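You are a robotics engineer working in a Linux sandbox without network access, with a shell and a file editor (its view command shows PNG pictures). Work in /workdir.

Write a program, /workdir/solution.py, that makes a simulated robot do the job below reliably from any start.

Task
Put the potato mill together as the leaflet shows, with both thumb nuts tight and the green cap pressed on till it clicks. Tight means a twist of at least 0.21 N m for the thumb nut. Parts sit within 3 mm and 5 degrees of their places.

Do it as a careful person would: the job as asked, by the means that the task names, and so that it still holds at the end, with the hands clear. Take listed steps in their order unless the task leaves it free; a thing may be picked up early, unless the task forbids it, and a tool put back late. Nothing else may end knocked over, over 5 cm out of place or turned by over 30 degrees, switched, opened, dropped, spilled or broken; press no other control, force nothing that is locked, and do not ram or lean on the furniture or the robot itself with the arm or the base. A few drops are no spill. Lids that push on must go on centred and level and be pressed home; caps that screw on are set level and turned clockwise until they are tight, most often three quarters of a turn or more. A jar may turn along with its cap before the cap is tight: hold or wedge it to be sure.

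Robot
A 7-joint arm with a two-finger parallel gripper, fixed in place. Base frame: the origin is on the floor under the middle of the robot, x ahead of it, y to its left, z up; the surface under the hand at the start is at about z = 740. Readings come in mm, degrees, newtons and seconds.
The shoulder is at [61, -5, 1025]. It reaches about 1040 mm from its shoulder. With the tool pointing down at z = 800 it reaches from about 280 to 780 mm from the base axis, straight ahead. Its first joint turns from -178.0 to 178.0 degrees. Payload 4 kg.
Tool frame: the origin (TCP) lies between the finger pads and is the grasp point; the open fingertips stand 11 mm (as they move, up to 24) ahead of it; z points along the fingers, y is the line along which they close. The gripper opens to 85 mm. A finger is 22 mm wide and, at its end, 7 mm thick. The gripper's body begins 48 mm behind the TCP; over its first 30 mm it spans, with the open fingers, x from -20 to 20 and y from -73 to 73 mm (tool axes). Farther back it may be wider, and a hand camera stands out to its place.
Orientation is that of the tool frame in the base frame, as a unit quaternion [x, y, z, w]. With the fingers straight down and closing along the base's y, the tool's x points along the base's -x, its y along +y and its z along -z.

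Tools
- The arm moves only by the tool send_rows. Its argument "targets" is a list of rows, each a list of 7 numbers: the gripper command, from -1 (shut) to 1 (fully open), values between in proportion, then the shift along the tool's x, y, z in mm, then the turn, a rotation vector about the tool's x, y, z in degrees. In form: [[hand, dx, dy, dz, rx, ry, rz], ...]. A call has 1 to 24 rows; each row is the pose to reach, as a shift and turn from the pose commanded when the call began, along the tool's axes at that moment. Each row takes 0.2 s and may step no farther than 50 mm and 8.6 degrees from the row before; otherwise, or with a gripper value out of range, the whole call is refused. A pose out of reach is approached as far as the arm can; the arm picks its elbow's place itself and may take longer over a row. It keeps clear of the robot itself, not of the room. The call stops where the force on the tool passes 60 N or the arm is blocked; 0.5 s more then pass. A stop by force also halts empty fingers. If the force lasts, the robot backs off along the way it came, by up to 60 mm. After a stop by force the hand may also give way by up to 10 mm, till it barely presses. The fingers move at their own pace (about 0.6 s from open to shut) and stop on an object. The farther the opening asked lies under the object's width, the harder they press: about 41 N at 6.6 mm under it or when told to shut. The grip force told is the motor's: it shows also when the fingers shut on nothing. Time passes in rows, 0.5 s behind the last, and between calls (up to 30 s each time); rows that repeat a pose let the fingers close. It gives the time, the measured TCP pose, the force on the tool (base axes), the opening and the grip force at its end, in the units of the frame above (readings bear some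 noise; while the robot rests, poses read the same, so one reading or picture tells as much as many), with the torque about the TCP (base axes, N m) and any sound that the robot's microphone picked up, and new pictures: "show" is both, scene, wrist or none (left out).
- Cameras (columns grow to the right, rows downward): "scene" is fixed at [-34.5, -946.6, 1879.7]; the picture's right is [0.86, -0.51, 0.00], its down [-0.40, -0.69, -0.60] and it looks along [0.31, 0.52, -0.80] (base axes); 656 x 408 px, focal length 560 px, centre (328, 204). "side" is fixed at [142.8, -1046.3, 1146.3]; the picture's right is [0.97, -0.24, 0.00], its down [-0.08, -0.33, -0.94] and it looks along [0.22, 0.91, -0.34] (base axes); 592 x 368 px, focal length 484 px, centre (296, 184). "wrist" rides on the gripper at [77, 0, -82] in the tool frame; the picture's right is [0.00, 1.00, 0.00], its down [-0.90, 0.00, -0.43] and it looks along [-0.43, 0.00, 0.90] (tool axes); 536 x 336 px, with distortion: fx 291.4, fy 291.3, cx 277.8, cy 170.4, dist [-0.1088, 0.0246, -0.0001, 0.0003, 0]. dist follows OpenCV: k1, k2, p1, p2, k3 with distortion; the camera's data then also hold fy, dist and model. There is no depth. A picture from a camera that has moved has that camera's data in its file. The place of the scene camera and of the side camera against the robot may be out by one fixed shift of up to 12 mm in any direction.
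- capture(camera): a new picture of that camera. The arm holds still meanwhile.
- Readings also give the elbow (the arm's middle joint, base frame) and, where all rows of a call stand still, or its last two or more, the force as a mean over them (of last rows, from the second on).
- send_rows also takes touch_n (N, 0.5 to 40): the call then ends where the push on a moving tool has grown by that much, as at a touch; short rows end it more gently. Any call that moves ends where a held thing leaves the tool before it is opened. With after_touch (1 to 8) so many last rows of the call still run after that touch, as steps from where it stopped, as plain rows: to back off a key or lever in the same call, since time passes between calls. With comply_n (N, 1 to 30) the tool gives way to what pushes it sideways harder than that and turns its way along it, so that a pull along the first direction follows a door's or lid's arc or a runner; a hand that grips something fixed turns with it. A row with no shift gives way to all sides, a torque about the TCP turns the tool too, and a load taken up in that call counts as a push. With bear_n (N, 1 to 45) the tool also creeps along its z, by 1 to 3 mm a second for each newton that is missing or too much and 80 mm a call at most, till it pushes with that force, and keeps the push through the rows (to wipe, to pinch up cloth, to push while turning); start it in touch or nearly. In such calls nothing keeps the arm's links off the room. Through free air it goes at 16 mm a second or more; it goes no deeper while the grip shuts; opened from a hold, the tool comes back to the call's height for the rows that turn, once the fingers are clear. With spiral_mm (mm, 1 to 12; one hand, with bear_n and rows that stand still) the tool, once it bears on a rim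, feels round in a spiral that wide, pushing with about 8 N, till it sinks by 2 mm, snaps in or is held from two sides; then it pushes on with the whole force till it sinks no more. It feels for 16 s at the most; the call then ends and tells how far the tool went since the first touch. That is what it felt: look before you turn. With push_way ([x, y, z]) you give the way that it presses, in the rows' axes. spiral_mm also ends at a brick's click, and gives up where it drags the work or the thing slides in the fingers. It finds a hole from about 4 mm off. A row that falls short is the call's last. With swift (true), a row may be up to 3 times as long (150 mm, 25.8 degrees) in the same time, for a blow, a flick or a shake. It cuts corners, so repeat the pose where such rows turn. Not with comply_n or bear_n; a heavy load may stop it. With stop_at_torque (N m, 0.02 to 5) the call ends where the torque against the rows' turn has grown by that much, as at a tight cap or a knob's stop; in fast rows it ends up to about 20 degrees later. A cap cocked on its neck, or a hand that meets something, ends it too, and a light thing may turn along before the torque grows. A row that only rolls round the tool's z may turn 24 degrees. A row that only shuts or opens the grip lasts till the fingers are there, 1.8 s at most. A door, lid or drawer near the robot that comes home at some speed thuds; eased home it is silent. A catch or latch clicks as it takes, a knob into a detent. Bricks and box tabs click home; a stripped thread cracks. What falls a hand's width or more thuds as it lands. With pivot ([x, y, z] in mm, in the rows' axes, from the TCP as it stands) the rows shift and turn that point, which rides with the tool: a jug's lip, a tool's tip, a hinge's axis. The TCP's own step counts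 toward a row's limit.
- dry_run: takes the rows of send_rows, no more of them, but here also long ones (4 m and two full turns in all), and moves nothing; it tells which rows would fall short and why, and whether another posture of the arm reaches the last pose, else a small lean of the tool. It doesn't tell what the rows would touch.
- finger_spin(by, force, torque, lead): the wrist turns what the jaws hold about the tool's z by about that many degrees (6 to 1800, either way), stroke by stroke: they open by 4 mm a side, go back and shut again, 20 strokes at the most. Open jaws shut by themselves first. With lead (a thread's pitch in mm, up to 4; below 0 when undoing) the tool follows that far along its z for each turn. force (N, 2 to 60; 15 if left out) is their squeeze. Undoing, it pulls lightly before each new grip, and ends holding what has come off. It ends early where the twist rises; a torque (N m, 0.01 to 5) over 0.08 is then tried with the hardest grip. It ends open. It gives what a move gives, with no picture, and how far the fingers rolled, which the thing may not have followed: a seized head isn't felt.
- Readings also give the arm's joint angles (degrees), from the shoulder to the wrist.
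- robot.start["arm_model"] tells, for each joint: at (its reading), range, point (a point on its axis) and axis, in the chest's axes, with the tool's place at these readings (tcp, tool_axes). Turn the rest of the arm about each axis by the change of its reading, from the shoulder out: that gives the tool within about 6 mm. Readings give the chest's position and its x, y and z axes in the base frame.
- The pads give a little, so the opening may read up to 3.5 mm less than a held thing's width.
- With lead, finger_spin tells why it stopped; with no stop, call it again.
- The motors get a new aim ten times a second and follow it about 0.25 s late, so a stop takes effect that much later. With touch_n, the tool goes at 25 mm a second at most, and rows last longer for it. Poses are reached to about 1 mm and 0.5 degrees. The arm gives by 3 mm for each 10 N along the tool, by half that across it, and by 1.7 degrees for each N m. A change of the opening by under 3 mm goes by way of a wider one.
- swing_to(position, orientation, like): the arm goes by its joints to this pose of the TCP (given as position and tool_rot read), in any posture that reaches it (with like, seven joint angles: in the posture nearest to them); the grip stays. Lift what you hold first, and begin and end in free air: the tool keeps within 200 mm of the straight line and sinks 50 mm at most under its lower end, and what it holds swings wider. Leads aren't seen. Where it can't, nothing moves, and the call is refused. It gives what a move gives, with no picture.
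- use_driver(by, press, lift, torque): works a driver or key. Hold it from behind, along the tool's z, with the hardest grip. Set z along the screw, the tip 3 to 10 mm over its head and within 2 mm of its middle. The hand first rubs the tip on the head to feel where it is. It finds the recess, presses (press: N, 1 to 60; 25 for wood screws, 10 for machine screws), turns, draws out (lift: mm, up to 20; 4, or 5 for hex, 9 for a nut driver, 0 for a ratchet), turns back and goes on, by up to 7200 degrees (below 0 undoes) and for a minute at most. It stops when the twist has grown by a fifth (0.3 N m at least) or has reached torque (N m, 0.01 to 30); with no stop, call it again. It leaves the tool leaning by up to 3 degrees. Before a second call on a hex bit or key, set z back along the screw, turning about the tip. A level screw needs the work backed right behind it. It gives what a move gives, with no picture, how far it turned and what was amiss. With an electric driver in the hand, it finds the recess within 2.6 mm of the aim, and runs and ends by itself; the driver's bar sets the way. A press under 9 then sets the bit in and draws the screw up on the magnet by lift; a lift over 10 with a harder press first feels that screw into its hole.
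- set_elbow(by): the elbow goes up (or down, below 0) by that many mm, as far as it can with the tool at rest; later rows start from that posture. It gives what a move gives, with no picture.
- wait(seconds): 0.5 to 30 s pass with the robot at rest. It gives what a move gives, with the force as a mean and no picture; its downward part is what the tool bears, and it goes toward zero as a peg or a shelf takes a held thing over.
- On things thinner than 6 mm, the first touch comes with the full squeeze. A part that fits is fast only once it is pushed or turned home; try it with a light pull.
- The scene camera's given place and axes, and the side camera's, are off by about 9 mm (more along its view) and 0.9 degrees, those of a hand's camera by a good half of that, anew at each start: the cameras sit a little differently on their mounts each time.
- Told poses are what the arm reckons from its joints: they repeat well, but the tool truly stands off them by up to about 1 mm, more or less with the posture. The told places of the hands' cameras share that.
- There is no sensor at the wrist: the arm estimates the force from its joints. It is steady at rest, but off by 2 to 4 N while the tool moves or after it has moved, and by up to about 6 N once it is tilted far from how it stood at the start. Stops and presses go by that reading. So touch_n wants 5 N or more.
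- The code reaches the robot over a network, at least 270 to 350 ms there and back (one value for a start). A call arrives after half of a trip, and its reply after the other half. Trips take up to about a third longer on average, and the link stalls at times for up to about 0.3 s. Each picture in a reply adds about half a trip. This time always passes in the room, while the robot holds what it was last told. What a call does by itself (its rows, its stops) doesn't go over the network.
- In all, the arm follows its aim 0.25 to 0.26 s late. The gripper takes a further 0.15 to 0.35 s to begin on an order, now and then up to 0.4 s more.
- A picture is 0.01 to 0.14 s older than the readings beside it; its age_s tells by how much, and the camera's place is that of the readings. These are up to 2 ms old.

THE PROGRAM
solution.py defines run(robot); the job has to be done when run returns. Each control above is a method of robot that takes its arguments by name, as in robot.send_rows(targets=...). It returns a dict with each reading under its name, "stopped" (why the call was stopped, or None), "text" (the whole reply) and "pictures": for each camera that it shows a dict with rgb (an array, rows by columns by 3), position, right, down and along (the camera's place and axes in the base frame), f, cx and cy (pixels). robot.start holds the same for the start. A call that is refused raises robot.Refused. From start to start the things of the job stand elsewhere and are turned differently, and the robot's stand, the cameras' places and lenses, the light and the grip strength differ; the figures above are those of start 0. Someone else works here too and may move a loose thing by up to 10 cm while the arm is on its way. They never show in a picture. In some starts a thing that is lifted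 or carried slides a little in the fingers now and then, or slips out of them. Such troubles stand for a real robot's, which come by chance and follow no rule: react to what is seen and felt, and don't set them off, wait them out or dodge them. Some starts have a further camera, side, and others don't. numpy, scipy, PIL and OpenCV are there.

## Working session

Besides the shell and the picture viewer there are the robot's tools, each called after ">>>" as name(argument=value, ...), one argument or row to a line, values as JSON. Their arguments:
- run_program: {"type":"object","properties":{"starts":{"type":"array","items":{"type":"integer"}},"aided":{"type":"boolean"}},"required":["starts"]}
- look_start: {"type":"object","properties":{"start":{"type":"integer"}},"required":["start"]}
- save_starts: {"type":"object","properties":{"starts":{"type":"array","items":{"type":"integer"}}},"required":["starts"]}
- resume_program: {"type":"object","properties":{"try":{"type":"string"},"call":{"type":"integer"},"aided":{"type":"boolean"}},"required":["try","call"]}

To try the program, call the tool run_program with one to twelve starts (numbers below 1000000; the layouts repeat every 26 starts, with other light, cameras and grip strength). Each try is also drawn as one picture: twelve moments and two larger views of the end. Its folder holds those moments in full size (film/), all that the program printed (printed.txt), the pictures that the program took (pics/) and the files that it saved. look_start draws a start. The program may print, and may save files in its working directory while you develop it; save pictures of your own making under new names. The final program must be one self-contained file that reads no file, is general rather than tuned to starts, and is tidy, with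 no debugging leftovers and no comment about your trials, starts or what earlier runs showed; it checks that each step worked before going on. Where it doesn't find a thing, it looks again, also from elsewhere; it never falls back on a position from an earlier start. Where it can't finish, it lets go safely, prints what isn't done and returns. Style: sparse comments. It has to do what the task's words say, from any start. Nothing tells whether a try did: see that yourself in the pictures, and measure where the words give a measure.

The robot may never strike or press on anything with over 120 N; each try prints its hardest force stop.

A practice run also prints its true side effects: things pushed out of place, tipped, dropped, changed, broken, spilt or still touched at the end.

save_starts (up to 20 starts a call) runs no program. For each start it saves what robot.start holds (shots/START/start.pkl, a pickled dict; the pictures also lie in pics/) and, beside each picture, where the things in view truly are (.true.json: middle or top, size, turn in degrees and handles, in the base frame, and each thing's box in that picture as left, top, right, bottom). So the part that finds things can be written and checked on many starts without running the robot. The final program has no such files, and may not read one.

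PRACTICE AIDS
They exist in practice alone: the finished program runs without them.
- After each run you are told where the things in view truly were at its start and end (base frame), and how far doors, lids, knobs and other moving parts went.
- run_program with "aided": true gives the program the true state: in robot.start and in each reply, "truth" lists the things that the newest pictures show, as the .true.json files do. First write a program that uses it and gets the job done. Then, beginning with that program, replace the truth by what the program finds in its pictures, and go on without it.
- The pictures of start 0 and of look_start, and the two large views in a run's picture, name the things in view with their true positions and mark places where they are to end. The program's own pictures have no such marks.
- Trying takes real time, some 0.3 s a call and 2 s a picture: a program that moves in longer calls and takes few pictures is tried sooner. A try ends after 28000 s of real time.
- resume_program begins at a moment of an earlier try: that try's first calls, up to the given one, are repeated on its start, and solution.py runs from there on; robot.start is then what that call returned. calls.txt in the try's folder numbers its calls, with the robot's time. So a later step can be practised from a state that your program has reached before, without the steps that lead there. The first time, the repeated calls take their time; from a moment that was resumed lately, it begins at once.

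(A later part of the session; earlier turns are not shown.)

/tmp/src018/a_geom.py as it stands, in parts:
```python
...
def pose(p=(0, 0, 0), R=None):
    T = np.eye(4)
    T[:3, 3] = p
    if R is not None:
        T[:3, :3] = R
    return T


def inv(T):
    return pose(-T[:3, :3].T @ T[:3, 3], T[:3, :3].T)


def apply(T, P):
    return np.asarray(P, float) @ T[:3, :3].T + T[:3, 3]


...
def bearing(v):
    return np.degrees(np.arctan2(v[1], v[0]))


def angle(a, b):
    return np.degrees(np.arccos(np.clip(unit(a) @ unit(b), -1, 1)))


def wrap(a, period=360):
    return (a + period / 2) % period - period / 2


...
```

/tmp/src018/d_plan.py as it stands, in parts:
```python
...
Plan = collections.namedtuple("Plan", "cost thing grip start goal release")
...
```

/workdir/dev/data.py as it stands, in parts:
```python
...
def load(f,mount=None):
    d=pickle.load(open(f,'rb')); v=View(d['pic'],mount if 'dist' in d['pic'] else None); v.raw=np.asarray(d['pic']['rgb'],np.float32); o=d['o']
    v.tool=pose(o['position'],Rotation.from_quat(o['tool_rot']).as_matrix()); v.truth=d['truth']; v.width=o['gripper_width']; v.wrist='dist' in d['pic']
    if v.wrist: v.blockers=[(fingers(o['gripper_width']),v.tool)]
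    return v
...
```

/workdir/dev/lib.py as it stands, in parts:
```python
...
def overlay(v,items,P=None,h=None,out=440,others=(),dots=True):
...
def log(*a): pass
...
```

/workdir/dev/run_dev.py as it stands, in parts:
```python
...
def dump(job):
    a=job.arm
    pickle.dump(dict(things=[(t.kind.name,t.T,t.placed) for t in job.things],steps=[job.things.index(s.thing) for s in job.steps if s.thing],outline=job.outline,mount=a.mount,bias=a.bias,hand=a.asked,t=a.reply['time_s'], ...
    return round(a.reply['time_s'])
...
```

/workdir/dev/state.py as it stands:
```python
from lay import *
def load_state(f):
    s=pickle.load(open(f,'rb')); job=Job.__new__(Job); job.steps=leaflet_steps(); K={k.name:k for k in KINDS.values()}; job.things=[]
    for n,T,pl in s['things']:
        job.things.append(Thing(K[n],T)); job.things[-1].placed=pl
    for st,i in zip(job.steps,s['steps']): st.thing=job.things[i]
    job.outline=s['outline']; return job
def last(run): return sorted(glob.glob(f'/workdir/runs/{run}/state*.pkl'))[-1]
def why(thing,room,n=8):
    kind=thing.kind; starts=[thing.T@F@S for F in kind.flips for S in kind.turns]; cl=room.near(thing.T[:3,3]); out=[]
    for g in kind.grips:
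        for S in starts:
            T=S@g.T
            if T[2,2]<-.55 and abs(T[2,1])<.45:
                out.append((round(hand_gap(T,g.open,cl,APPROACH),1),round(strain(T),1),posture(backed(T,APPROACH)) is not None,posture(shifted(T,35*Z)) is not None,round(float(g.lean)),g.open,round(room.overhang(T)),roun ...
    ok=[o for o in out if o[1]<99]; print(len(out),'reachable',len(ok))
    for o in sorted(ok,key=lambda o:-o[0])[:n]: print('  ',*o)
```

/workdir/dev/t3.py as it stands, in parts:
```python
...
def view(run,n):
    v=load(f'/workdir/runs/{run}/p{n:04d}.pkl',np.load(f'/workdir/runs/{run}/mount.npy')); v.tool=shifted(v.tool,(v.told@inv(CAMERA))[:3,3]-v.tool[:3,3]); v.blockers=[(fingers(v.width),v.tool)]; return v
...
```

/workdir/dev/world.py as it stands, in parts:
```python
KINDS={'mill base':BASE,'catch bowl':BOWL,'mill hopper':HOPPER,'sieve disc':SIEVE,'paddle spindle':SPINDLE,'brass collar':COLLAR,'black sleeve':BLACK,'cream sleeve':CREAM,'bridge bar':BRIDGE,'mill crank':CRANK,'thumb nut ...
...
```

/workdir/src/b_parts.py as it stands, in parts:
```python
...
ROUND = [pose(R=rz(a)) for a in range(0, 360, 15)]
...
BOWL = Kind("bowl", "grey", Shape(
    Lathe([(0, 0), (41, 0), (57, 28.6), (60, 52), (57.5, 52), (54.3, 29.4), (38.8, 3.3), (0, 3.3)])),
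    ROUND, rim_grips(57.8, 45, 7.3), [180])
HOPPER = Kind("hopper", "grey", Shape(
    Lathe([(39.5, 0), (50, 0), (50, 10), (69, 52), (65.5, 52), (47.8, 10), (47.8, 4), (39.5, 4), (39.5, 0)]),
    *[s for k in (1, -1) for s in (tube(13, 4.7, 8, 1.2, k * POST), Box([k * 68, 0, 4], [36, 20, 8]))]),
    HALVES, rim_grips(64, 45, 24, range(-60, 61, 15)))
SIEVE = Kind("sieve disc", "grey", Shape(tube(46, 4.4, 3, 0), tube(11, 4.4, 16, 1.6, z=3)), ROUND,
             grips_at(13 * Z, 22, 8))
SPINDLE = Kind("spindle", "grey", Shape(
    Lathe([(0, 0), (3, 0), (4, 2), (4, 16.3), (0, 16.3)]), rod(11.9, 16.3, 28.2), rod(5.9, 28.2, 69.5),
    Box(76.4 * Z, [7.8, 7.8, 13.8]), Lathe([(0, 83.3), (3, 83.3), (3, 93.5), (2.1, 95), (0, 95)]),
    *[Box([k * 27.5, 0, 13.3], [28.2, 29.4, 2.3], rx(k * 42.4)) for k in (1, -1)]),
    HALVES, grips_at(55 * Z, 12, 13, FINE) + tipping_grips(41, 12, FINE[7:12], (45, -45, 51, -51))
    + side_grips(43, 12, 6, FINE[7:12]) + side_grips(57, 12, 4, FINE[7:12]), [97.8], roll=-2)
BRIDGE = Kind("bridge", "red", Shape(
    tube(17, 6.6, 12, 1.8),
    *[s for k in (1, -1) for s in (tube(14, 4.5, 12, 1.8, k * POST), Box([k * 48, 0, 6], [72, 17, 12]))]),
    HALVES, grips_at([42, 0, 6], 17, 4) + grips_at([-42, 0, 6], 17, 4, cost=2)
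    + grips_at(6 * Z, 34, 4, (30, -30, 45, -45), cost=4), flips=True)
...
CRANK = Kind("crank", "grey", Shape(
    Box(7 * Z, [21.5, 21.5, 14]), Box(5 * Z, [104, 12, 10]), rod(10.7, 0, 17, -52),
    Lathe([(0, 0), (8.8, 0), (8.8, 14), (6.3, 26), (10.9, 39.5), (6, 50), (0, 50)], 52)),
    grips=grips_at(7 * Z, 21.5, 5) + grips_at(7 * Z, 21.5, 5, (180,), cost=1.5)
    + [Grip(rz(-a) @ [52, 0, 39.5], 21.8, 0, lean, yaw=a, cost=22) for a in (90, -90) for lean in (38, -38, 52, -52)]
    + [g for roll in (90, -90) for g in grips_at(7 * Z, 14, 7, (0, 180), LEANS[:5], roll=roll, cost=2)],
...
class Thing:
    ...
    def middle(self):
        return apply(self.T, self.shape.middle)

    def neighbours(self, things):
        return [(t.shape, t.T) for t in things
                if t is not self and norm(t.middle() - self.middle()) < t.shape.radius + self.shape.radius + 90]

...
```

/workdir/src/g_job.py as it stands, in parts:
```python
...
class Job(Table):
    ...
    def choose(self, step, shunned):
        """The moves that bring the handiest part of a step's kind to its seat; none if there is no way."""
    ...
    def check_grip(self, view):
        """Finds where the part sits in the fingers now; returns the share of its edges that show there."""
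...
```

```bash
cd /workdir; cat dev/t3.py dev/t6.py dev/t11.py dev/lib.py dev/lay.py dev/nuts.py; python dev/nuts.py runs/023_*; for s in 31 34 37; do grep -n 'heard\|END' runs/023_start$s/log.txt | cut -c1-420 | tail -4; done
```

```text
from data import *
def view(run,n):
    v=load(f'/workdir/runs/{run}/p{n:04d}.pkl',np.load(f'/workdir/runs/{run}/mount.npy')); v.tool=shifted(v.tool,(v.told@inv(CAMERA))[:3,3]-v.tool[:3,3]); v.blockers=[(fingers(v.width),v.tool)]; return v
if __name__=='__main__':
  ims=[]
  for n in (170,173):
    v=view('013_start2',n); tr=[t for t in v.truth if 'spindle' in t['name']][0]; print(tr, v.tool.round(2))
    y=v.tool[:3,1]; c=np.array(tr['centre'])-[2,-1.3,0]
    for a in (0,7,-7):
        R=turn(a*y)@rz(tr['yaw']); T=pose(c-R@[0,0,47.5],R)
        T2=fit(SPINDLE.shape,T,[v],[2,2,2,1,1,1],(3,2,1.2)); print(a,share(v.support(SPINDLE.shape,T2)),angle(T2[:3,2],Z),(T2-T)[:3,3].round(1))
        ims.append(overlay(v,[(SPINDLE.shape,T2)],c,70,400))
  cv2.imwrite('/tmp/a.png',np.vstack([np.hstack(ims[:3]),np.hstack(ims[3:])]))
from t3 import *
import time,re
def state(run,n):
    f=[f for f in sorted(glob.glob(f'/workdir/runs/{run}/state*.pkl')) if int(f[-8:-4])<=n][-1]; s=pickle.load(open(f,'rb')); K={k.name:k for k in KINDS.values()}; out=[]
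    for nm,T,pl in s['things']: out.append(Thing(K[nm],T)); out[-1].placed=pl
    return out
def case(run,n,kind,k=3):
    N=[int(f[-8:-4]) for f in sorted(glob.glob(f'/workdir/runs/{run}/p*.pkl')) if int(f[-8:-4])>=n][:k]; V=[view(run,i) for i in N]
    tr=[t for v in V for t in v.truth if KINDS.get(t['name']) is kind]; things=[t for t in state(run,n) if t.kind is not kind]
    return V,tr,things
def err(t,tr):
    m=apply(t.T,t.kind.height/2*Z) if t.kind is not CRANK else t.middle(); c=min(tr,key=lambda c:norm(c['centre']-m)); return (c['centre']-m).round(0).tolist(),c['tilt'],round(angle(t.T[:3,2],Z))
CASES=[('013_start15',82,BOWL),('013_start8',128,SIEVE),('013_start8',128,SPINDLE),('013_start8',195,SIEVE),('013_start8',195,SPINDLE),('013_start7',325,NUT),('013_start4',400,SPINDLE)]
if __name__=='__main__':
  for run,n,kind in CASES:
    V,tr,things=case(run,n,kind)
    if not tr: print(run,'unseen'); continue
    S=Search(V,np.array(tr[0]['centre'])+[20,20,0],260); t0=time.time(); S.find([kind],list(things),7); t1=time.time()
    print(run,n,kind.name,tr[0]['centre'],round(t1-t0,1))
    for e,s,t in sorted(S.found,key=lambda f:-f[0])[:5]:
        t0=time.time(); a=S.askew(t,things); print('  ',round(e,1),round(s,2),err(t,tr),'->',round(a[0],1),round(a[1],2),err(a[2],tr),round(time.time()-t0,1))
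from t6 import *
def nums(run,a,b): return [int(f[-8:-4]) for f in sorted(glob.glob(f'/workdir/runs/{run}/p0*.pkl')) if a<=int(f[-8:-4])<=b]
def show(S,tr):
    for e,s,t in sorted(S.found,key=lambda f:-f[0])[:4]: print('   ',round(e,1),round(s,2),err(t,tr),round(bearing(t.T[:3,0])))
if __name__=='__main__':
  for run,kind,n in (('018_start25',BOWL,73),('018_start22',CRANK,432)):
    N=nums(run,n,n+60); print(N)
    V,tr,things=case(run,n,kind); S=Search(V,np.array(tr[0]['centre'])+[20,20,0],260); W=list(things); S.find([kind],W,7,True); show(S,tr); g=W[-1]
    V,tr,things=case(run,N[3],kind,4); S=Search(V,g.middle(),70); W=list(things); print(S.find([kind],W,7,True)); show(S,tr)
    W=list(things); print(S.find([kind],W,7,True,g)); show(S,tr)
  V,tr,things=case('018_start11',285,BRIDGE); base=[t for t in things if t.kind is BASE][0]; S=Search(V,base.middle(),260); t0=time.time()
  g=S.perched(BRIDGE,base.T@pose(138*Z),42,things); print(time.time()-t0,tr[0]); W=list(things); print(S.find([BRIDGE],W,7,True,g)); show(S,tr)
import glob,pickle,sys,json
sys.path.insert(0,'/workdir/dev')
from mont import mont
SRC=''.join(open(f).read() for f in sorted(glob.glob('/workdir/src/*.py')))
exec(compile(SRC,'src','exec'))
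def overlay(v,items,P=None,h=None,out=440,others=(),dots=True):
    rgb=getattr(v,'raw',v.rgb)
    if P is None: s=out/v.size[0]; M=np.array([[s,0,.5*s-.5],[0,s,.5*s-.5]]); sz=(out,int(v.size[1]*s))
    else:
        u=v.pixels(np.array(P,float)); s=out/(2*h); M=np.array([[s,0,out/2-u[0]*s],[0,s,out/2-u[1]*s]]); sz=(out,out)
    g=200/np.percentile(rgb,90)
    im=cv2.warpAffine(np.clip(rgb[:,:,::-1]*g,0,255).astype(np.uint8),M,sz,flags=cv2.INTER_CUBIC)
    for sh,T in items:
        Q,n=v.outline(sh,T,others)
        for q in v.pixels(apply(T,Q))@M[:,:2].T+M[:,2]:
            cv2.circle(im,(int(q[0]*8),int(q[1]*8)),6,(0,255,0),-1,cv2.LINE_AA,3)
    return im
def log(*a): pass
def error(*a): return ''
def extra(*a): pass
import sys,time; sys.path.insert(0,'dev')
from lib import *
from s2 import truth
exec(open('/workdir/dev/world.py').read())
def log(*a): pass
def layout(s):
    T=truth(s)+(truth(s+26) if s<14 else [])
    for f in sorted(glob.glob(f'/workdir/runs/008_start{s}/p*.pkl')+glob.glob(f'/workdir/runs/012_start{s}/p00[0-2]*.pkl')): T+=pickle.load(open(f,'rb'))['truth'] or []
    W=things_of(T); base=[t for t in W if t.kind is BASE][0]
    if not any(t.kind is LEAFLET for t in W):
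        ahead=s in (0,2,4,7,11,12); d=X if ahead else Y
        m=max((t.cloud()@d).max() for t in W if abs((t.middle()-base.middle())@np.cross(Z,d))<240)
        p=base.T[:3,3]+(m+12+96-base.T[:3,3]@d)*d; W.append(Thing(LEAFLET,pose(p,rz(-90*ahead))))
    return W
def topmap(W,c,h=200,out=400,extra=()):
    im=np.full((out,out,3),255,np.uint8); s=out/2/h
    col={'red':(0,0,220),'green':(0,160,0),'brass':(0,170,220),'cream':(120,200,230),'wood':(60,110,160),'black':(0,0,0),'grey':(140,140,140),'paper':(230,180,120)}
    def dot(P,cc):
        for p in P: cv2.circle(im,(int(out/2+s*(p[0]-c[0])),int(out/2-s*(p[1]-c[1]))),1,cc,-1)
    dot(TRUNK,(255,0,255))
    for t in sorted(W,key=lambda t:-t.shape.radius): dot(t.cloud(),col[t.kind.tint])
    for P in extra: dot(P,(255,0,0))
    d=unit((SHOULDER-c)[:2]); cv2.arrowedLine(im,(out//2+int(150*d[0]),out//2-int(150*d[1])),(out//2+int(190*d[0]),out//2-int(190*d[1])),(255,0,255),2)
    return im
import re,sys,glob
for r in sys.argv[1:]:
    L=open(r+'/log.txt').read(); out=[]
    for sec in L.split('===== thumb nut')[1:]:
        sec=sec.split('=====')[0]
        if '\nstroke' not in sec: continue
        a,b=sec.split('\nstroke',1); y=lambda s:re.findall(r'\nplaced .* c \[.*, (\d+)\] yaw (-?[\d.]+)',s)
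        ya,yb=y(a),y(b)
        if ya and yb: out.append((round((float(ya[-1][1])-float(yb[-1][1])+180)%360-180),yb[-1][0],b.count('\nwrench')))
    print(r[5:],out)
023_start26 [(29, '897', 3)]
023_start27 [(37, '897', 18), (38, '897', 18)]
023_start30 []
023_start31 [(29, '897', 18), (30, '897', 18)]
023_start32 []
023_start33 []
023_start34 [(37, '897', 18), (35, '897', 18)]
023_start37 [(25, '897', 5), (26, '897', 4)]
023_start39 [(27, '897', 18), (26, '897', 18)]
023_start41 [(30, '897', 18), (31, '897', 18)]
023_start42 [(29, '897', 18)]
023_start44 []
777:  #570 send_rows {'n': 8, 'to': [-1.0, 0.2, 0.3, -60.0, 0.0, 0.0, 0.0]} t 1443.4 p [142.3, 548.9, 1008.1] F [-1, 0, 0] w 0.0 q [81, 36, -2, 64, 1, 81, 6]  heard: snap
780:END [(' base', [142.0, 549.0, 821.0], 0), ('indle', [142.0, 549.0, 872.0], 0), ('crank', [141.0, 549.0, 919.0], 2), ('d cap', [141.0, 548.0, 919.0], 0)]
799:  #580 send_rows {'touch_n': 8, 'n': 14, 'to': [-1.0, 0.4, 0.5, 30.7, -0.0, 0.0, -0.4]} t 1383.5 p [182.0, 544.7, 951.5] F [1, -2, 4] w 0.0 q [77, 38, 0, 70, 0, 72, -1]  heard: snap
803:END [(' base', [180.0, 544.0, 821.0], 0), ('indle', [180.0, 544.0, 872.0], 0), ('crank', [182.0, 544.0, 919.0], 5), ('d cap', [181.0, 544.0, 919.0], 0)]
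656:  #471 send_rows {'bear_n': 20, 'push_way': [-0.008247785733651748, 6.402938948977589e-05, 0.9999659843868336], 'n': 8, 'to': [-1.0, 0.0, 0.0, 0.0, 0.0, 0.0, 0.0]} t 1118.9 p [411.4, -163.5, 950.3] F [-2, -1, 19] w 0.0 q [-24, 16, 1, 106, 0, 57, -3]  heard: snap
660:END [(' base', [410.0, -164.0, 821.0], 0), ('indle', [410.0, -163.0, 872.0], 2), ('crank', [410.0, -161.0, 919.0], 3), ('d cap', [410.0, -162.0, 918.0], 2)]
```

```bash
cd /workdir; grep -n 'capture\|=====\|^pick\|^in hand\|found hopper' runs/023_start33/log.txt | sed -n '/===== hopper/,$p' | head -12 | cut -c1-150;  grep 'found hopper' runs/02[3]_start*/log.txt runs/018_start*/log.txt | cut -c1-200; grep -A6 '===== hopper' <(cat runs/023_start*/log.txt runs/018_start*/log.txt | grep -v '^  #') | grep '^in hand\|^pick' | cut -c1-200
```

```text
134:===== hopper 86 192
140:  #91 capture wrist
141:pick hopper lean 0.0 cost 1.26 support 0.72 moved 0.71 TRUE-est [-2.1, 1.1, 0.0] c [374, 606, 766] yaw -53.0/123 tilt 0/0.0
150:  #99 capture wrist
151:in hand 0.64 0.64 shift [0.41, 1.3, 0.15] turn [-0.02, 0.19, 0.5] TRUE-est [-1.8, 1.1, 0.8] c [552, 347, 950] yaw -41.0/135 tilt 0/0.2
154:  #101 capture wrist
155:in hand 0.63 0.63 shift [0.05, 0.06, -0.14] turn [0.07, 0.08, 0.03] TRUE-est [-1.8, 1.4, 0.0] c [552, 347, 939] yaw -41.0/134 tilt 0/0.1
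162:  #106 capture wrist
163:in hand 0.63 0.63 shift [0.08, 0.1, 0.02] turn [-0.09, 0.02, -0.03] TRUE-est [-2.0, 0.6, -0.2] c [552, 347, 938] yaw -41.0/135 tilt 0/0.1
172:  #112 capture wrist
173:in hand 0.63 0.63 shift [0.56, -0.1, -0.1] turn [-0.02, 0.56, -0.12] TRUE-est [-1.6, 1.1, -0.0] c [552, 347, 939] yaw -41.0/135 tilt 1/0.4
182:  #118 capture wrist
runs/023_start26/log.txt:found hopper [79.61, 0.73] TRUE-est [-0.0, 2.9, 0.0] c [505, 189, 766] yaw -161.0/19 tilt 0/0.0
runs/023_start27/log.txt:found hopper [105.51, 0.8] TRUE-est [-1.1, -0.9, 0.0] c [-252, 534, 766] yaw -24.0/156 tilt 0/0.0
runs/023_start30/log.txt:found hopper [125.92, 0.82] TRUE-est [-1.0, 1.2, 0.0] c [188, 597, 766] yaw 137.0/137 tilt 0/0.0
runs/023_start31/log.txt:found hopper [116.62, 0.82] TRUE-est [-1.1, 1.6, 0.0] c [-148, 687, 766] yaw -118.0/62 tilt 0/0.0
runs/023_start32/log.txt:found hopper [97.56, 0.8] TRUE-est [-1.1, 2.4, 0.0] c [-302, 601, 766] yaw 9.0/9 tilt 0/0.0
runs/023_start33/log.txt:found hopper [102.5, 0.74] TRUE-est [-1.8, 0.6, 0.0] c [374, 606, 766] yaw -53.0/123 tilt 0/0.0
runs/023_start34/log.txt:found hopper [114.3, 0.81] TRUE-est [-1.0, 1.3, 0.0] c [-161, 624, 766] yaw -125.0/55 tilt 0/0.0
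runs/023_start37/log.txt:found hopper [121.99, 0.81] TRUE-est [-1.8, -0.4, 0.0] c [490, 105, 766] yaw -98.0/82 tilt 0/0.0
runs/023_start39/log.txt:found hopper [113.36, 0.79] TRUE-est [-0.5, -0.3, 0.0] c [-174, 641, 766] yaw 0.0/0 tilt 0/0.0
runs/023_start41/log.txt:found hopper [134.87, 0.84] TRUE-est [-1.3, 0.4, 0.0] c [-139, 572, 766] yaw 67.0/68 tilt 0/0.0
runs/023_start42/log.txt:found hopper [127.23, 0.81] TRUE-est [0.2, 1.5, 0.0] c [-136, 568, 766] yaw 6.0/6 tilt 0/0.0
runs/023_start44/log.txt:found hopper [95.6, 0.84] TRUE-est [0.1, 0.4, 0.0] c [-199, 586, 766] yaw -81.0/99 tilt 0/0.0
runs/023_start44/log.txt:found hopper [154.4, 0.84] TRUE-est [0.5, 0.2, 0.0] c [-163, 677, 766] yaw -84.0/96 tilt 0/0.0
runs/023_start44/log.txt:found hopper [130.65, 0.83] TRUE-est [0.7, 0.1, 0.0] c [-163, 677, 766] yaw -84.0/95 tilt 0/0.0
runs/018_start10/log.txt:found hopper [120.43, 0.82] TRUE-est [-1.6, 1.5, 0.0] c [-147, 645, 766] yaw -94.0/85 tilt 0/0.0
runs/018_start11/log.txt:found hopper [124.31, 0.84] TRUE-est [1.8, -0.9, 0.0] c [490, 105, 766] yaw -98.0/82 tilt 0/0.0
runs/018_start17/log.txt:found hopper [85.39, 0.77] TRUE-est [-0.4, -0.0, 0.0] c [-185, 664, 766] yaw -1.0/-1 tilt 0/0.0
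runs/018_start18/log.txt:found hopper [108.75, 0.81] TRUE-est [-0.9, 1.6, 0.0] c [-199, 586, 766] yaw -81.0/99 tilt 0/0.0
runs/018_start19/log.txt:found hopper [89.47, 0.77] TRUE-est [-0.2, 1.3, 0.0] c [-162, 620, 766] yaw 136.0/136 tilt 0/0.0
runs/018_start2/log.txt:found hopper [89.51, 0.79] TRUE-est [1.2, -0.4, 0.0] c [572, 761, 766] yaw -68.0/112 tilt 0/0.0
runs/018_start21/log.txt:found hopper [107.34, 0.81] TRUE-est [0.3, -0.9, 0.0] c [-294, 554, 766] yaw -98.0/82 tilt 0/0.0
runs/018_start22/log.txt:found hopper [114.62, 0.85] TRUE-est [-2.2, 0.8, 0.0] c [-154, 646, 766] yaw -14.0/166 tilt 0/0.0
runs/018_start25/log.txt:found hopper [71.43, 0.7] TRUE-est [-2.0, 1.7, 0.0] c [-155, 540, 766] yaw 10.0/10 tilt 0/0.0
runs/018_start3/log.txt:found hopper [79.03, 0.76] TRUE-est [-1.2, 2.2, 0.0] c [-152, 588, 766] yaw -178.0/2 tilt 0/0.0
runs/018_start5/log.txt:found hopper [103.3, 0.8] TRUE-est [-0.9, 1.1, 0.0] c [-148, 687, 766] yaw -118.0/62 tilt 0/0.0
runs/018_start9/log.txt:found hopper [105.94, 0.78] TRUE-est [0.5, 1.6, 0.0] c [-164, 578, 766] yaw 2.0/2 tilt 0/0.0
pick hopper lean 0.0 cost 1.11 support 0.65 moved 1.55 TRUE-est [-1.5, 2.7, 0.0] c [505, 189, 766] yaw -161.0/-161 tilt 0/0.0
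in hand 0.84 0.84 shift [-0.15, 2.49, 0.22] turn [-0.68, -0.18, -0.18] TRUE-est [0.8, 1.9, 0.4] c [438, -168, 947] yaw 95.0/95 tilt 1/0.6
in hand 0.83 0.83 shift [0.36, -0.04, -0.14] turn [-0.05, 0.1, 0.09] TRUE-est [0.7, 1.4, 0.1] c [440, -166, 939] yaw 95.0/95 tilt 0/0.4
pick hopper lean 0.0 cost 0.58 support 0.8 moved 0.71 TRUE-est [-1.0, -1.8, 0.0] c [-252, 534, 766] yaw -24.0/-24 tilt 0/0.0
in hand 0.38 0.68 shift [-1.03, 1.19, 7.27] turn [-0.39, 0.1, 1.29] TRUE-est [0.7, 0.4, 3.0] c [54, 478, 944] yaw -22.0/-22 tilt 1/0.8
in hand 0.68 0.68 shift [0.23, 0.28, -0.74] turn [-0.01, 0.16, 0.17] TRUE-est [0.2, -0.9, 1.9] c [56, 480, 942] yaw -21.0/-21 tilt 0/0.3
pick hopper lean 0.0 cost 1.03 support 0.79 moved 1.24 TRUE-est [-2.2, 0.9, 0.0] c [188, 597, 766] yaw 137.0/-43 tilt 0/0.0
in hand 0.47 0.57 shift [1.08, 1.1, 3.23] turn [0.26, -0.54, -0.62] TRUE-est [-0.8, 1.4, 2.0] c [415, 334, 948] yaw 139.0/-38 tilt 1/0.4
in hand 0.64 0.64 shift [0.15, 0.57, -0.53] turn [-0.45, -0.38, -0.82] TRUE-est [-0.5, 0.6, 1.5] c [417, 332, 941] yaw 139.0/-38 tilt 1/0.6
pick hopper lean 0.0 cost 2.79 support 0.72 moved 0.63 TRUE-est [-0.7, 0.9, 0.0] c [-148, 687, 766] yaw -118.0/62 tilt 0/0.0
in hand 0.83 0.83 shift [-0.91, -1.99, 1.23] turn [1.62, 0.07, 0.68] TRUE-est [-1.3, 1.2, -0.3] c [140, 548, 947] yaw 178.0/-2 tilt 2/1.8
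in hand 0.81 0.81 shift [-0.18, -0.07, 0.12] turn [0.03, -0.09, 0.04] TRUE-est [-0.8, 0.9, 0.2] c [143, 548, 940] yaw 179.0/-1 tilt 0/0.1
pick hopper lean 0.0 cost 1.28 support 0.78 moved 0.43 TRUE-est [-1.3, 2.6, 0.0] c [-302, 601, 766] yaw 9.0/-171 tilt 0/0.0
in hand 0.9 0.9 shift [-0.59, 2.16, 0.98] turn [-0.71, 0.03, -0.81] TRUE-est [-1.9, 1.9, 0.8] c [46, 468, 947] yaw -8.0/172 tilt 1/0.8
in hand 0.9 0.9 shift [0.0, 0.04, 0.1] turn [0.0, 0.01, -0.0] TRUE-est [-1.1, 2.0, 0.9] c [47, 468, 940] yaw -9.0/171 tilt 0/0.5
pick hopper lean 0.0 cost 1.26 support 0.72 moved 0.71 TRUE-est [-2.1, 1.1, 0.0] c [374, 606, 766] yaw -53.0/123 tilt 0/0.0
in hand 0.64 0.64 shift [0.41, 1.3, 0.15] turn [-0.02, 0.19, 0.5] TRUE-est [-1.8, 1.1, 0.8] c [552, 347, 950] yaw -41.0/135 tilt 0/0.2
in hand 0.63 0.63 shift [0.05, 0.06, -0.14] turn [0.07, 0.08, 0.03] TRUE-est [-1.8, 1.4, 0.0] c [552, 347, 939] yaw -41.0/134 tilt 0/0.1
pick hopper lean 0.0 cost 0.97 support 0.79 moved 1.3 TRUE-est [-2.0, 0.6, 0.0] c [-161, 624, 766] yaw -125.0/-125 tilt 0/0.0
in hand 0.42 0.42 shift [-0.11, 1.16, 0.55] turn [-0.04, 0.22, -0.06] TRUE-est [-2.3, 3.5, -7.4] c [180, 545, 941] yaw -180.0/-179 tilt 2/0.0
in hand 0.44 0.53 shift [0.47, 1.32, 9.1] turn [-1.38, -0.17, 0.46] TRUE-est [-0.8, 1.0, 1.0] c [179, 547, 931] yaw -180.0/-179 tilt 2/1.4
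pick hopper lean 0.0 cost 1.61 support 0.82 moved 0.79 TRUE-est [-2.0, 0.3, 0.0] c [490, 105, 766] yaw -98.0/-98 tilt 0/0.0
in hand 0.47 0.47 shift [-0.59, 1.15, 0.36] turn [-1.17, 0.15, 0.51] TRUE-est [0.6, 0.4, -1.4] c [413, -164, 947] yaw -91.0/-90 tilt 2/1.4
in hand 0.53 0.53 shift [0.26, 1.73, 0.22] turn [-1.32, 0.29, -0.19] TRUE-est [0.2, 0.9, -0.0] c [414, -164, 938] yaw -91.0/-89 tilt 1/1.2
pick hopper lean 12.0 cost 4.31 support 0.77 moved 1.29 TRUE-est [-1.4, -1.6, 0.0] c [-174, 641, 766] yaw 0.0/-0 tilt 0/0.0
in hand 0.43 0.68 shift [2.57, 0.54, -1.69] turn [0.68, -0.1, 0.81] TRUE-est [-1.6, -1.2, -0.2] c [93, 587, 951] yaw -2.0/-1 tilt 1/1.0
in hand 0.69 0.69 shift [-0.06, -0.19, -0.06] turn [-0.0, -0.02, 0.14] TRUE-est [-1.7, -1.8, -0.3] c [96, 584, 939] yaw -1.0/-0 tilt 0/0.1
pick hopper lean 0.0 cost 0.92 support 0.72 moved 1.05 TRUE-est [-2.4, 0.8, 0.0] c [-139, 572, 766] yaw 67.0/-112 tilt 0/0.0
in hand 0.48 0.48 shift [0.02, 1.54, 0.13] turn [0.09, -0.03, -0.98] TRUE-est [-0.4, 0.9, -3.6] c [191, 546, 944] yaw 92.0/-90 tilt 3/0.5
in hand 0.48 0.48 shift [0.09, 0.5, -0.09] turn [-0.18, 0.04, -0.12] TRUE-est [-0.4, 0.6, -3.1] c [189, 545, 935] yaw 91.0/-90 tilt 3/0.5
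pick hopper lean 0.0 cost 1.31 support 0.8 moved 1.16 TRUE-est [-0.2, 0.5, 0.0] c [-136, 568, 766] yaw 6.0/6 tilt 0/0.0
in hand 0.51 0.51 shift [-0.58, 0.67, -0.11] turn [-0.51, 0.12, -0.15] TRUE-est [-0.7, 2.7, -1.0] c [116, 544, 948] yaw -3.0/-1 tilt 2/0.6
in hand 0.56 0.56 shift [0.24, 1.73, 0.18] turn [-1.34, 0.29, -0.02] TRUE-est [-1.3, 2.7, -0.1] c [115, 545, 939] yaw -3.0/-1 tilt 1/1.0
pick hopper lean 0.0 cost 1.31 support 0.13 moved 2.78 TRUE-est [33.8, 92.0, 0.0] c [-163, 677, 766] yaw -84.0/-80 tilt 0/0.0
pick hopper lean 0.0 cost 5.32 support 0.82 moved 0.17 TRUE-est [-1.4, 1.6, 0.0] c [-147, 645, 766] yaw -94.0/86 tilt 0/0.0
in hand 0.67 0.67 shift [0.0, -1.52, 0.13] turn [1.04, 0.15, 0.72] TRUE-est [-0.4, 1.3, -1.2] c [190, 482, 948] yaw -167.0/13 tilt 2/1.2
in hand 0.87 0.87 shift [-0.17, -0.75, 0.84] turn [0.75, 0.03, 0.28] TRUE-est [-0.1, 1.1, 0.1] c [192, 482, 939] yaw -166.0/14 tilt 1/0.9
pick hopper lean 0.0 cost 1.61 support 0.86 moved 0.88 TRUE-est [1.5, -0.2, 0.0] c [490, 105, 766] yaw -98.0/-98 tilt 0/0.0
in hand 0.81 0.81 shift [0.65, 2.28, 0.39] turn [-0.95, 0.08, 0.71] TRUE-est [1.6, 0.1, -0.3] c [411, -164, 948] yaw -90.0/-90 tilt 1/1.0
in hand 0.85 0.85 shift [0.02, 0.18, 0.02] turn [-0.1, 0.08, 0.04] TRUE-est [1.8, 0.8, -0.4] c [411, -163, 939] yaw -89.0/-89 tilt 0/0.2
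pick hopper lean 0.0 cost 0.99 support 0.78 moved 1.0 TRUE-est [-1.3, 0.3, 0.0] c [-185, 664, 766] yaw -1.0/179 tilt 0/0.0
in hand 0.85 0.85 shift [-0.56, 2.7, 0.18] turn [-1.5, 0.13, -1.08] TRUE-est [-2.5, 0.5, 0.4] c [172, 653, 948] yaw 3.0/-177 tilt 1/1.4
in hand 0.85 0.85 shift [-0.07, -0.05, -0.1] turn [0.02, -0.03, -0.07] TRUE-est [-1.8, 1.1, 0.3] c [173, 655, 940] yaw 2.0/-177 tilt 0/0.0
pick hopper lean 0.0 cost 1.32 support 0.8 moved 0.27 TRUE-est [-0.9, 1.7, 0.0] c [-199, 586, 766] yaw -81.0/-82 tilt 0/0.0
in hand 0.55 0.55 shift [-1.0, 1.68, 0.46] turn [-0.26, 0.04, 0.45] TRUE-est [-0.3, 0.8, -0.7] c [140, 469, 948] yaw -8.0/-10 tilt 1/0.4
in hand 0.78 0.78 shift [0.65, 1.36, -0.08] turn [-0.71, 0.17, -1.45] TRUE-est [-0.4, 0.4, -0.3] c [139, 469, 938] yaw -8.0/-8 tilt 1/0.9
pick hopper lean 0.0 cost 3.67 support 0.78 moved 1.49 TRUE-est [1.0, 0.4, 0.0] c [-162, 620, 766] yaw 136.0/-44 tilt 0/0.0
in hand 0.79 0.79 shift [0.52, -0.69, 0.24] turn [0.93, -0.01, -0.63] TRUE-est [0.6, 1.5, 0.6] c [196, 533, 950] yaw -4.0/176 tilt 1/0.8
in hand 0.78 0.78 shift [-0.02, 0.13, -0.03] turn [-0.1, 0.04, 0.1] TRUE-est [0.3, 1.7, 0.3] c [195, 534, 940] yaw -4.0/176 tilt 0/0.2
pick hopper lean 12.0 cost 3.0 support 0.79 moved 0.41 TRUE-est [1.4, -0.5, 0.0] c [572, 761, 766] yaw -68.0/-68 tilt 0/0.0
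in hand 0.88 0.88 shift [1.39, 0.52, -0.11] turn [-0.51, 0.27, -2.03] TRUE-est [1.3, -1.5, 0.1] c [565, 460, 950] yaw -95.0/-95 tilt 1/0.9
in hand 0.87 0.87 shift [0.2, -0.05, -0.03] turn [0.04, 0.16, 0.02] TRUE-est [1.3, -1.0, 0.6] c [566, 458, 940] yaw -97.0/-97 tilt 0/0.2
pick hopper lean 0.0 cost 1.2 support 0.75 moved 0.64 TRUE-est [-0.1, -1.4, 0.0] c [-294, 554, 766] yaw -98.0/-98 tilt 0/0.0
in hand 0.84 0.84 shift [0.45, 1.44, -0.15] turn [-0.54, 0.01, 0.22] TRUE-est [-0.7, -0.3, -0.5] c [-13, 529, 948] yaw -176.0/-176 tilt 0/0.2
in hand 0.86 0.86 shift [-0.1, 0.16, 0.02] turn [-0.12, -0.12, 0.07] TRUE-est [-0.2, -1.3, 0.1] c [-13, 528, 939] yaw -176.0/-176 tilt 0/0.1
pick hopper lean 0.0 cost 3.17 support 0.85 moved 0.51 TRUE-est [-1.9, 0.3, 0.0] c [-154, 646, 766] yaw -14.0/-14 tilt 0/0.0
in hand 0.86 0.86 shift [-0.1, -1.47, -0.41] turn [0.83, -0.1, -0.26] TRUE-est [-1.2, 0.5, -0.0] c [119, 489, 948] yaw -91.0/-91 tilt 0/0.6
in hand 0.87 0.87 shift [0.16, -0.21, -0.25] turn [0.12, 0.09, 0.2] TRUE-est [-0.6, 1.0, -0.5] c [122, 491, 939] yaw -91.0/-91 tilt 0/0.4
pick hopper lean 0.0 cost 1.17 support 0.79 moved 0.84 TRUE-est [-1.6, 1.6, 0.0] c [-152, 588, 766] yaw -178.0/2 tilt 0/0.0
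in hand 0.49 0.49 shift [-0.3, 1.02, -0.43] turn [-0.79, 0.2, -0.3] TRUE-est [3.0, 1.5, -0.5] c [265, 553, 948] yaw 83.0/-96 tilt 2/1.0
in hand 0.49 0.58 shift [1.97, 0.9, 2.56] turn [-0.39, 0.08, 1.11] TRUE-est [1.2, 1.3, 2.4] c [265, 556, 939] yaw 82.0/-97 tilt 1/0.3
pick hopper lean 0.0 cost 2.79 support 0.76 moved 1.5 TRUE-est [-0.0, -0.2, 0.0] c [-148, 687, 766] yaw -118.0/62 tilt 0/0.0
in hand 0.84 0.84 shift [-0.3, -0.94, -0.19] turn [1.01, 0.07, 0.66] TRUE-est [-0.6, 0.7, -0.1] c [141, 548, 949] yaw 178.0/-2 tilt 1/1.1
in hand 0.82 0.82 shift [-0.01, -0.2, 0.03] turn [0.25, -0.04, 0.01] TRUE-est [-0.6, 0.1, -0.4] c [143, 548, 939] yaw 179.0/-1 tilt 0/0.1
pick hopper lean 0.0 cost 3.38 support 0.74 moved 0.56 TRUE-est [0.5, 2.3, 0.0] c [-164, 578, 766] yaw 2.0/-178 tilt 0/0.0
in hand 0.9 0.9 shift [-0.72, 2.32, 0.19] turn [-0.74, 0.05, -0.17] TRUE-est [0.3, 1.4, 0.2] c [112, 600, 949] yaw -5.0/175 tilt 1/0.9
in hand 0.91 0.91 shift [0.02, 0.15, 0.01] turn [-0.1, 0.01, -0.02] TRUE-est [0.8, 1.2, 0.8] c [112, 601, 939] yaw -5.0/175 tilt 0/0.4
```

```bash
cd /workdir; cat dev/data.py; cat > dev/t12.py <<'E'
from t6 import *
from state import load_state
import re
def cases(kind,runs):
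    out=[]
    for d in runs:
        run=os.path.basename(d); L=open(d+'/log.txt').read()
        for m in re.finditer(r'===== %s (\d+)'%kind.name,L):
            sec=L[m.end():].split('=====')[0].split('TROUBLE')[0]
            if not re.search(r"plan \[\('%s', -?\d+, \d+\)\] "%kind.name,sec): continue
            N=[int(x) for x in re.findall(r'#(\d+) capture wrist\nin hand',sec)][:2]
            if not N: continue
            job=load_state(f'{d}/state{int(m.group(1)):04d}.pkl'); step=next(s for s in job.steps if not s.thing)
            mv=job.choose(step,[])
            if len(mv)!=1: continue
            out.append((run,N,mv[0].grip.T,kind.grips.index(mv[0].grip),[(t.kind.name,t.T,t.placed) for t in job.things if t is not mv[0].thing]))
    return out
if __name__=='__main__':
    import os
    C={k.name:cases(k,sorted(glob.glob('/workdir/runs/023_*')+glob.glob('/workdir/runs/018_*')+glob.glob('/workdir/runs/013_*'))) for k in (HOPPER,BOWL,BRIDGE,CRANK,SPINDLE,SIEVE)}
    pickle.dump(C,open('/workdir/dev/inhand_cases.pkl','wb')); print({k:len(v) for k,v in C.items()})
E
export OMP_NUM_THREADS=1 OPENBLAS_NUM_THREADS=1; cd dev; time python t12.py
```

```text
from lib import *
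exec(open('/workdir/dev/world.py').read())
def load(f,mount=None):
    d=pickle.load(open(f,'rb')); v=View(d['pic'],mount if 'dist' in d['pic'] else None); v.raw=np.asarray(d['pic']['rgb'],np.float32); o=d['o']
    v.tool=pose(o['position'],Rotation.from_quat(o['tool_rot']).as_matrix()); v.truth=d['truth']; v.width=o['gripper_width']; v.wrist='dist' in d['pic']
    if v.wrist: v.blockers=[(fingers(o['gripper_width']),v.tool)]
    return v
def survey_of(run,n=9):
    V=[load(f) for f in sorted(glob.glob(f'/workdir/runs/{run}/p*.pkl'))[:n+1]]
    W=things_of([t for v in V for t in v.truth or []])
    return [v for v in V if v.wrist][:n],W
{'hopper': 29, 'bowl': 30, 'bridge': 25, 'crank': 19, 'spindle': 26, 'sieve disc': 26}
real	1m59.430s
user	1m53.359s
sys	0m5.788s
```

```bash
cd /workdir; cat > dev/t13.py <<'E'
from t6 import *
import types
C=pickle.load(open('/workdir/dev/inhand_cases.pkl','rb')); K={k.name:k for k in KINDS.values()}
def setup(kind,case):
    run,N,GT,gi,things=case; job=Job.__new__(Job); job.things=[]
    for n,T,pl in things: job.things.append(Thing(K[n],T)); job.things[-1].placed=pl
    th=Thing(kind,pose()); job.things.append(th); job.plan=Plan(0,th,kind.grips[gi],None,None,0); job.held=inv(GT); job.arm=types.SimpleNamespace()
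    return job,th
def terr(th,v,job):
    tr=[t for t in v.truth if KINDS.get(t['name']) is th.kind]; b=[t for t in v.truth if t['name']=='mill base']
    if not tr: return None
    m=apply(th.T,th.kind.height/2*Z) if th.kind is not CRANK else th.middle(); c=tr[0]
    return np.round(c['centre']-m,1),round(wrap(c['yaw']-bearing(th.T[:3,0]),180),1)*(th.kind.turns is not ROUND),c['tilt'],round(angle(th.T[:3,2],Z),1)
if __name__=='__main__':
  kind=K[sys.argv[1]]; ims=[]; S=[]
  for case in C[kind.name]:
    job,th=setup(kind,case); line=''
    if len(sys.argv)>2 and case[0] not in sys.argv[2:]: continue
    for n in case[1]:
        v=view(case[0],n); job.arm.T=v.tool; t0=time.time(); s=job.check_grip(v); e=terr(th,v,job); S.append(s)
        line+=f' | {s:.2f} {e and e[0].tolist()} {e and tuple(map(float,e[1:]))} {time.time()-t0:.1f}s'
    print(case[0],line)
    if len(sys.argv)>2: ims.append(overlay(v,[(kind.shape,th.T)],out=800,others=th.neighbours(job.things)))
  print(np.mean(S),np.sort(S)[:12].round(2))
  if ims: cv2.imwrite('/tmp/a.png',np.vstack([np.hstack((ims+[0*ims[0]])[i:i+2]) for i in range(0,len(ims),2)]))
E
export OMP_NUM_THREADS=1 OPENBLAS_NUM_THREADS=1; cd dev; python t13.py hopper; python t13.py hopper 023_start33 023_start30 023_start41 023_start37
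```

```text
013_start10  | 0.63 [-1.8, 1.8, -1.2] (0.3, 2.0, 0.6) 0.4s | 0.85 [-1.8, 2.1, 0.2] (0.2, 1.0, 1.5) 0.1s
013_start14  | 0.74 [-0.4, 1.7, 0.1] (-0.3, 2.0, 1.9) 0.4s | 0.72 [-0.3, 1.3, 0.7] (-0.3, 0.0, 0.4) 0.4s
013_start2  | 0.87 [1.2, -1.1, 0.1] (0.3, 1.0, 1.1) 0.0s | 0.86 [1.1, -1.2, 0.2] (0.2, 1.0, 0.4) 0.0s
013_start23  | 0.54 [1.5, 1.0, 3.2] (1.2, 1.0, 0.3) 0.4s | 0.59 [-0.6, 1.0, 3.2] (0.7, 0.0, 0.3) 0.4s
013_start24  | 0.84 [0.3, 0.8, -0.8] (-0.7, 1.0, 1.0) 0.4s | 0.83 [0.6, 0.8, -0.2] (-0.2, 1.0, 0.4) 0.5s
013_start4  | 0.75 [0.9, -0.9, 0.5] (0.1, 1.0, 0.4) 0.5s | 0.81 [0.4, -1.2, 0.1] (-0.6, 0.0, 0.3) 0.5s
013_start8  | 0.86 [0.9, 0.3, -0.5] (-0.4, 1.0, 0.7) 0.1s | 0.89 [1.3, -0.4, 0.3] (-0.2, 0.0, 0.2) 0.1s
018_start10  | 0.65 [-0.3, 1.3, -1.7] (-0.3, 2.0, 1.0) 0.5s | 0.87 [-0.1, 1.2, -0.0] (0.5, 1.0, 0.9) 0.1s
018_start11  | 0.81 [1.5, 0.2, -0.4] (0.0, 1.0, 1.0) 0.4s | 0.84 [1.7, 0.8, -0.5] (-0.0, 0.0, 0.2) 0.4s
018_start17  | 0.62 [-2.6, -0.1, -0.7] (0.4, 1.0, 1.0) 0.5s | 0.86 [-1.9, 1.1, 0.3] (-0.5, 0.0, 0.1) 0.1s
018_start18  | 0.62 [1.2, 2.8, 2.4] (1.3, 1.0, 0.1) 0.5s | 0.58 [1.0, 2.9, 1.8] (0.6, 1.0, 0.2) 0.5s
018_start19  | 0.78 [0.6, 1.4, 0.5] (-0.5, 1.0, 0.7) 0.4s | 0.78 [0.3, 1.6, 0.3] (-0.5, 0.0, 0.2) 0.4s
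018_start2  | 0.85 [1.5, -1.4, -0.2] (0.3, 1.0, 0.8) 0.1s | 0.86 [1.5, -1.0, 0.5] (0.2, 0.0, 0.3) 0.1s
018_start21  | 0.84 [-0.7, -0.3, -0.6] (0.1, 0.0, 0.3) 0.5s | 0.86 [-0.2, -1.3, 0.0] (-0.3, 0.0, 0.1) 0.1s
018_start22  | 0.87 [-1.1, 0.5, -0.1] (-0.3, 0.0, 0.6) 0.1s | 0.87 [-0.5, 1.0, -0.5] (-0.1, 0.0, 0.4) 0.1s
018_start3  | 0.51 [1.9, 1.7, -1.7] (-0.9, 2.0, 1.3) 0.5s | 0.50 [2.0, 3.0, -1.3] (-1.4, 1.0, 0.6) 0.5s
018_start5  | 0.86 [-0.6, 0.7, -0.2] (0.1, 1.0, 1.2) 0.1s | 0.82 [-0.6, 0.2, -0.4] (0.1, 0.0, 0.1) 0.4s
018_start9  | 0.91 [0.2, 1.5, 0.1] (0.0, 1.0, 0.9) 0.1s | 0.91 [0.8, 1.2, 0.7] (0.0, 0.0, 0.5) 0.1s
023_start26  | 0.84 [0.8, 1.9, 0.3] (-0.3, 1.0, 0.7) 0.5s | 0.83 [0.7, 1.4, 0.1] (-0.3, 0.0, 0.4) 0.5s
023_start27  | 0.58 [1.7, 0.8, 3.8] (0.4, 1.0, 0.7) 0.5s | 0.74 [-0.0, -1.3, 1.4] (-0.1, 0.0, 0.2) 0.5s
023_start30  | 0.59 [-1.0, 1.3, 1.7] (-3.2, 1.0, 0.3) 0.5s | 0.67 [-0.7, 0.5, 1.4] (-3.6, 1.0, 0.7) 0.5s
023_start31  | 0.64 [-1.1, 0.7, -1.5] (-0.2, 2.0, 1.0) 0.5s | 0.81 [-0.8, 0.9, 0.1] (0.4, 0.0, 0.1) 0.4s
023_start32  | 0.89 [-2.0, 1.9, 0.7] (0.0, 1.0, 0.9) 0.1s | 0.90 [-1.1, 2.0, 0.9] (-0.5, 0.0, 0.4) 0.1s
023_start33  | 0.62 [-1.9, 1.2, 0.7] (4.4, 0.0, 0.2) 0.5s | 0.62 [-1.9, 1.5, -0.0] (4.5, 0.0, 0.1) 0.5s
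023_start34  | 0.45 [-2.9, 3.5, -7.9] (-0.8, 2.0, 0.2) 0.5s | 0.60 [-1.0, 1.2, 1.0] (-0.3, 2.0, 1.5) 0.5s
023_start37  | 0.44 [0.3, 0.4, -1.9] (-1.2, 2.0, 1.4) 0.4s | 0.61 [-0.9, -0.7, 1.6] (-0.6, 1.0, 0.3) 0.5s
023_start39  | 0.67 [-1.7, -1.4, -0.6] (-1.5, 1.0, 0.9) 0.4s | 0.69 [-1.8, -1.8, -0.4] (-1.1, 0.0, 0.0) 0.4s
023_start41  | 0.49 [-1.0, 0.2, -4.5] (1.4, 3.0, 0.5) 0.4s | 0.51 [-1.0, -0.1, -4.0] (1.3, 3.0, 0.7) 0.4s
023_start42  | 0.52 [-0.8, 2.5, -1.3] (-2.0, 2.0, 0.6) 0.4s | 0.60 [-1.5, 2.4, -0.3] (-2.0, 1.0, 1.1) 0.4s
0.7270163149119794 [0.44 0.45 0.49 0.5  0.51 0.51 0.52 0.54 0.58 0.58 0.59 0.59]
023_start30  | 0.59 [-1.0, 1.3, 1.7] (-3.2, 1.0, 0.3) 0.5s | 0.67 [-0.7, 0.5, 1.4] (-3.6, 1.0, 0.7) 0.5s
023_start33  | 0.62 [-1.9, 1.2, 0.7] (4.4, 0.0, 0.2) 0.5s | 0.62 [-1.9, 1.5, -0.0] (4.5, 0.0, 0.1) 0.5s
023_start37  | 0.44 [0.3, 0.4, -1.9] (-1.2, 2.0, 1.4) 0.4s | 0.61 [-0.9, -0.7, 1.6] (-0.6, 1.0, 0.3) 0.4s
023_start41  | 0.49 [-1.0, 0.2, -4.5] (1.4, 3.0, 0.5) 0.4s | 0.51 [-1.0, -0.1, -4.0] (1.3, 3.0, 0.7) 0.4s
0.5700815257150502 [0.44 0.49 0.51 0.59 0.61 0.62 0.62 0.67]
```

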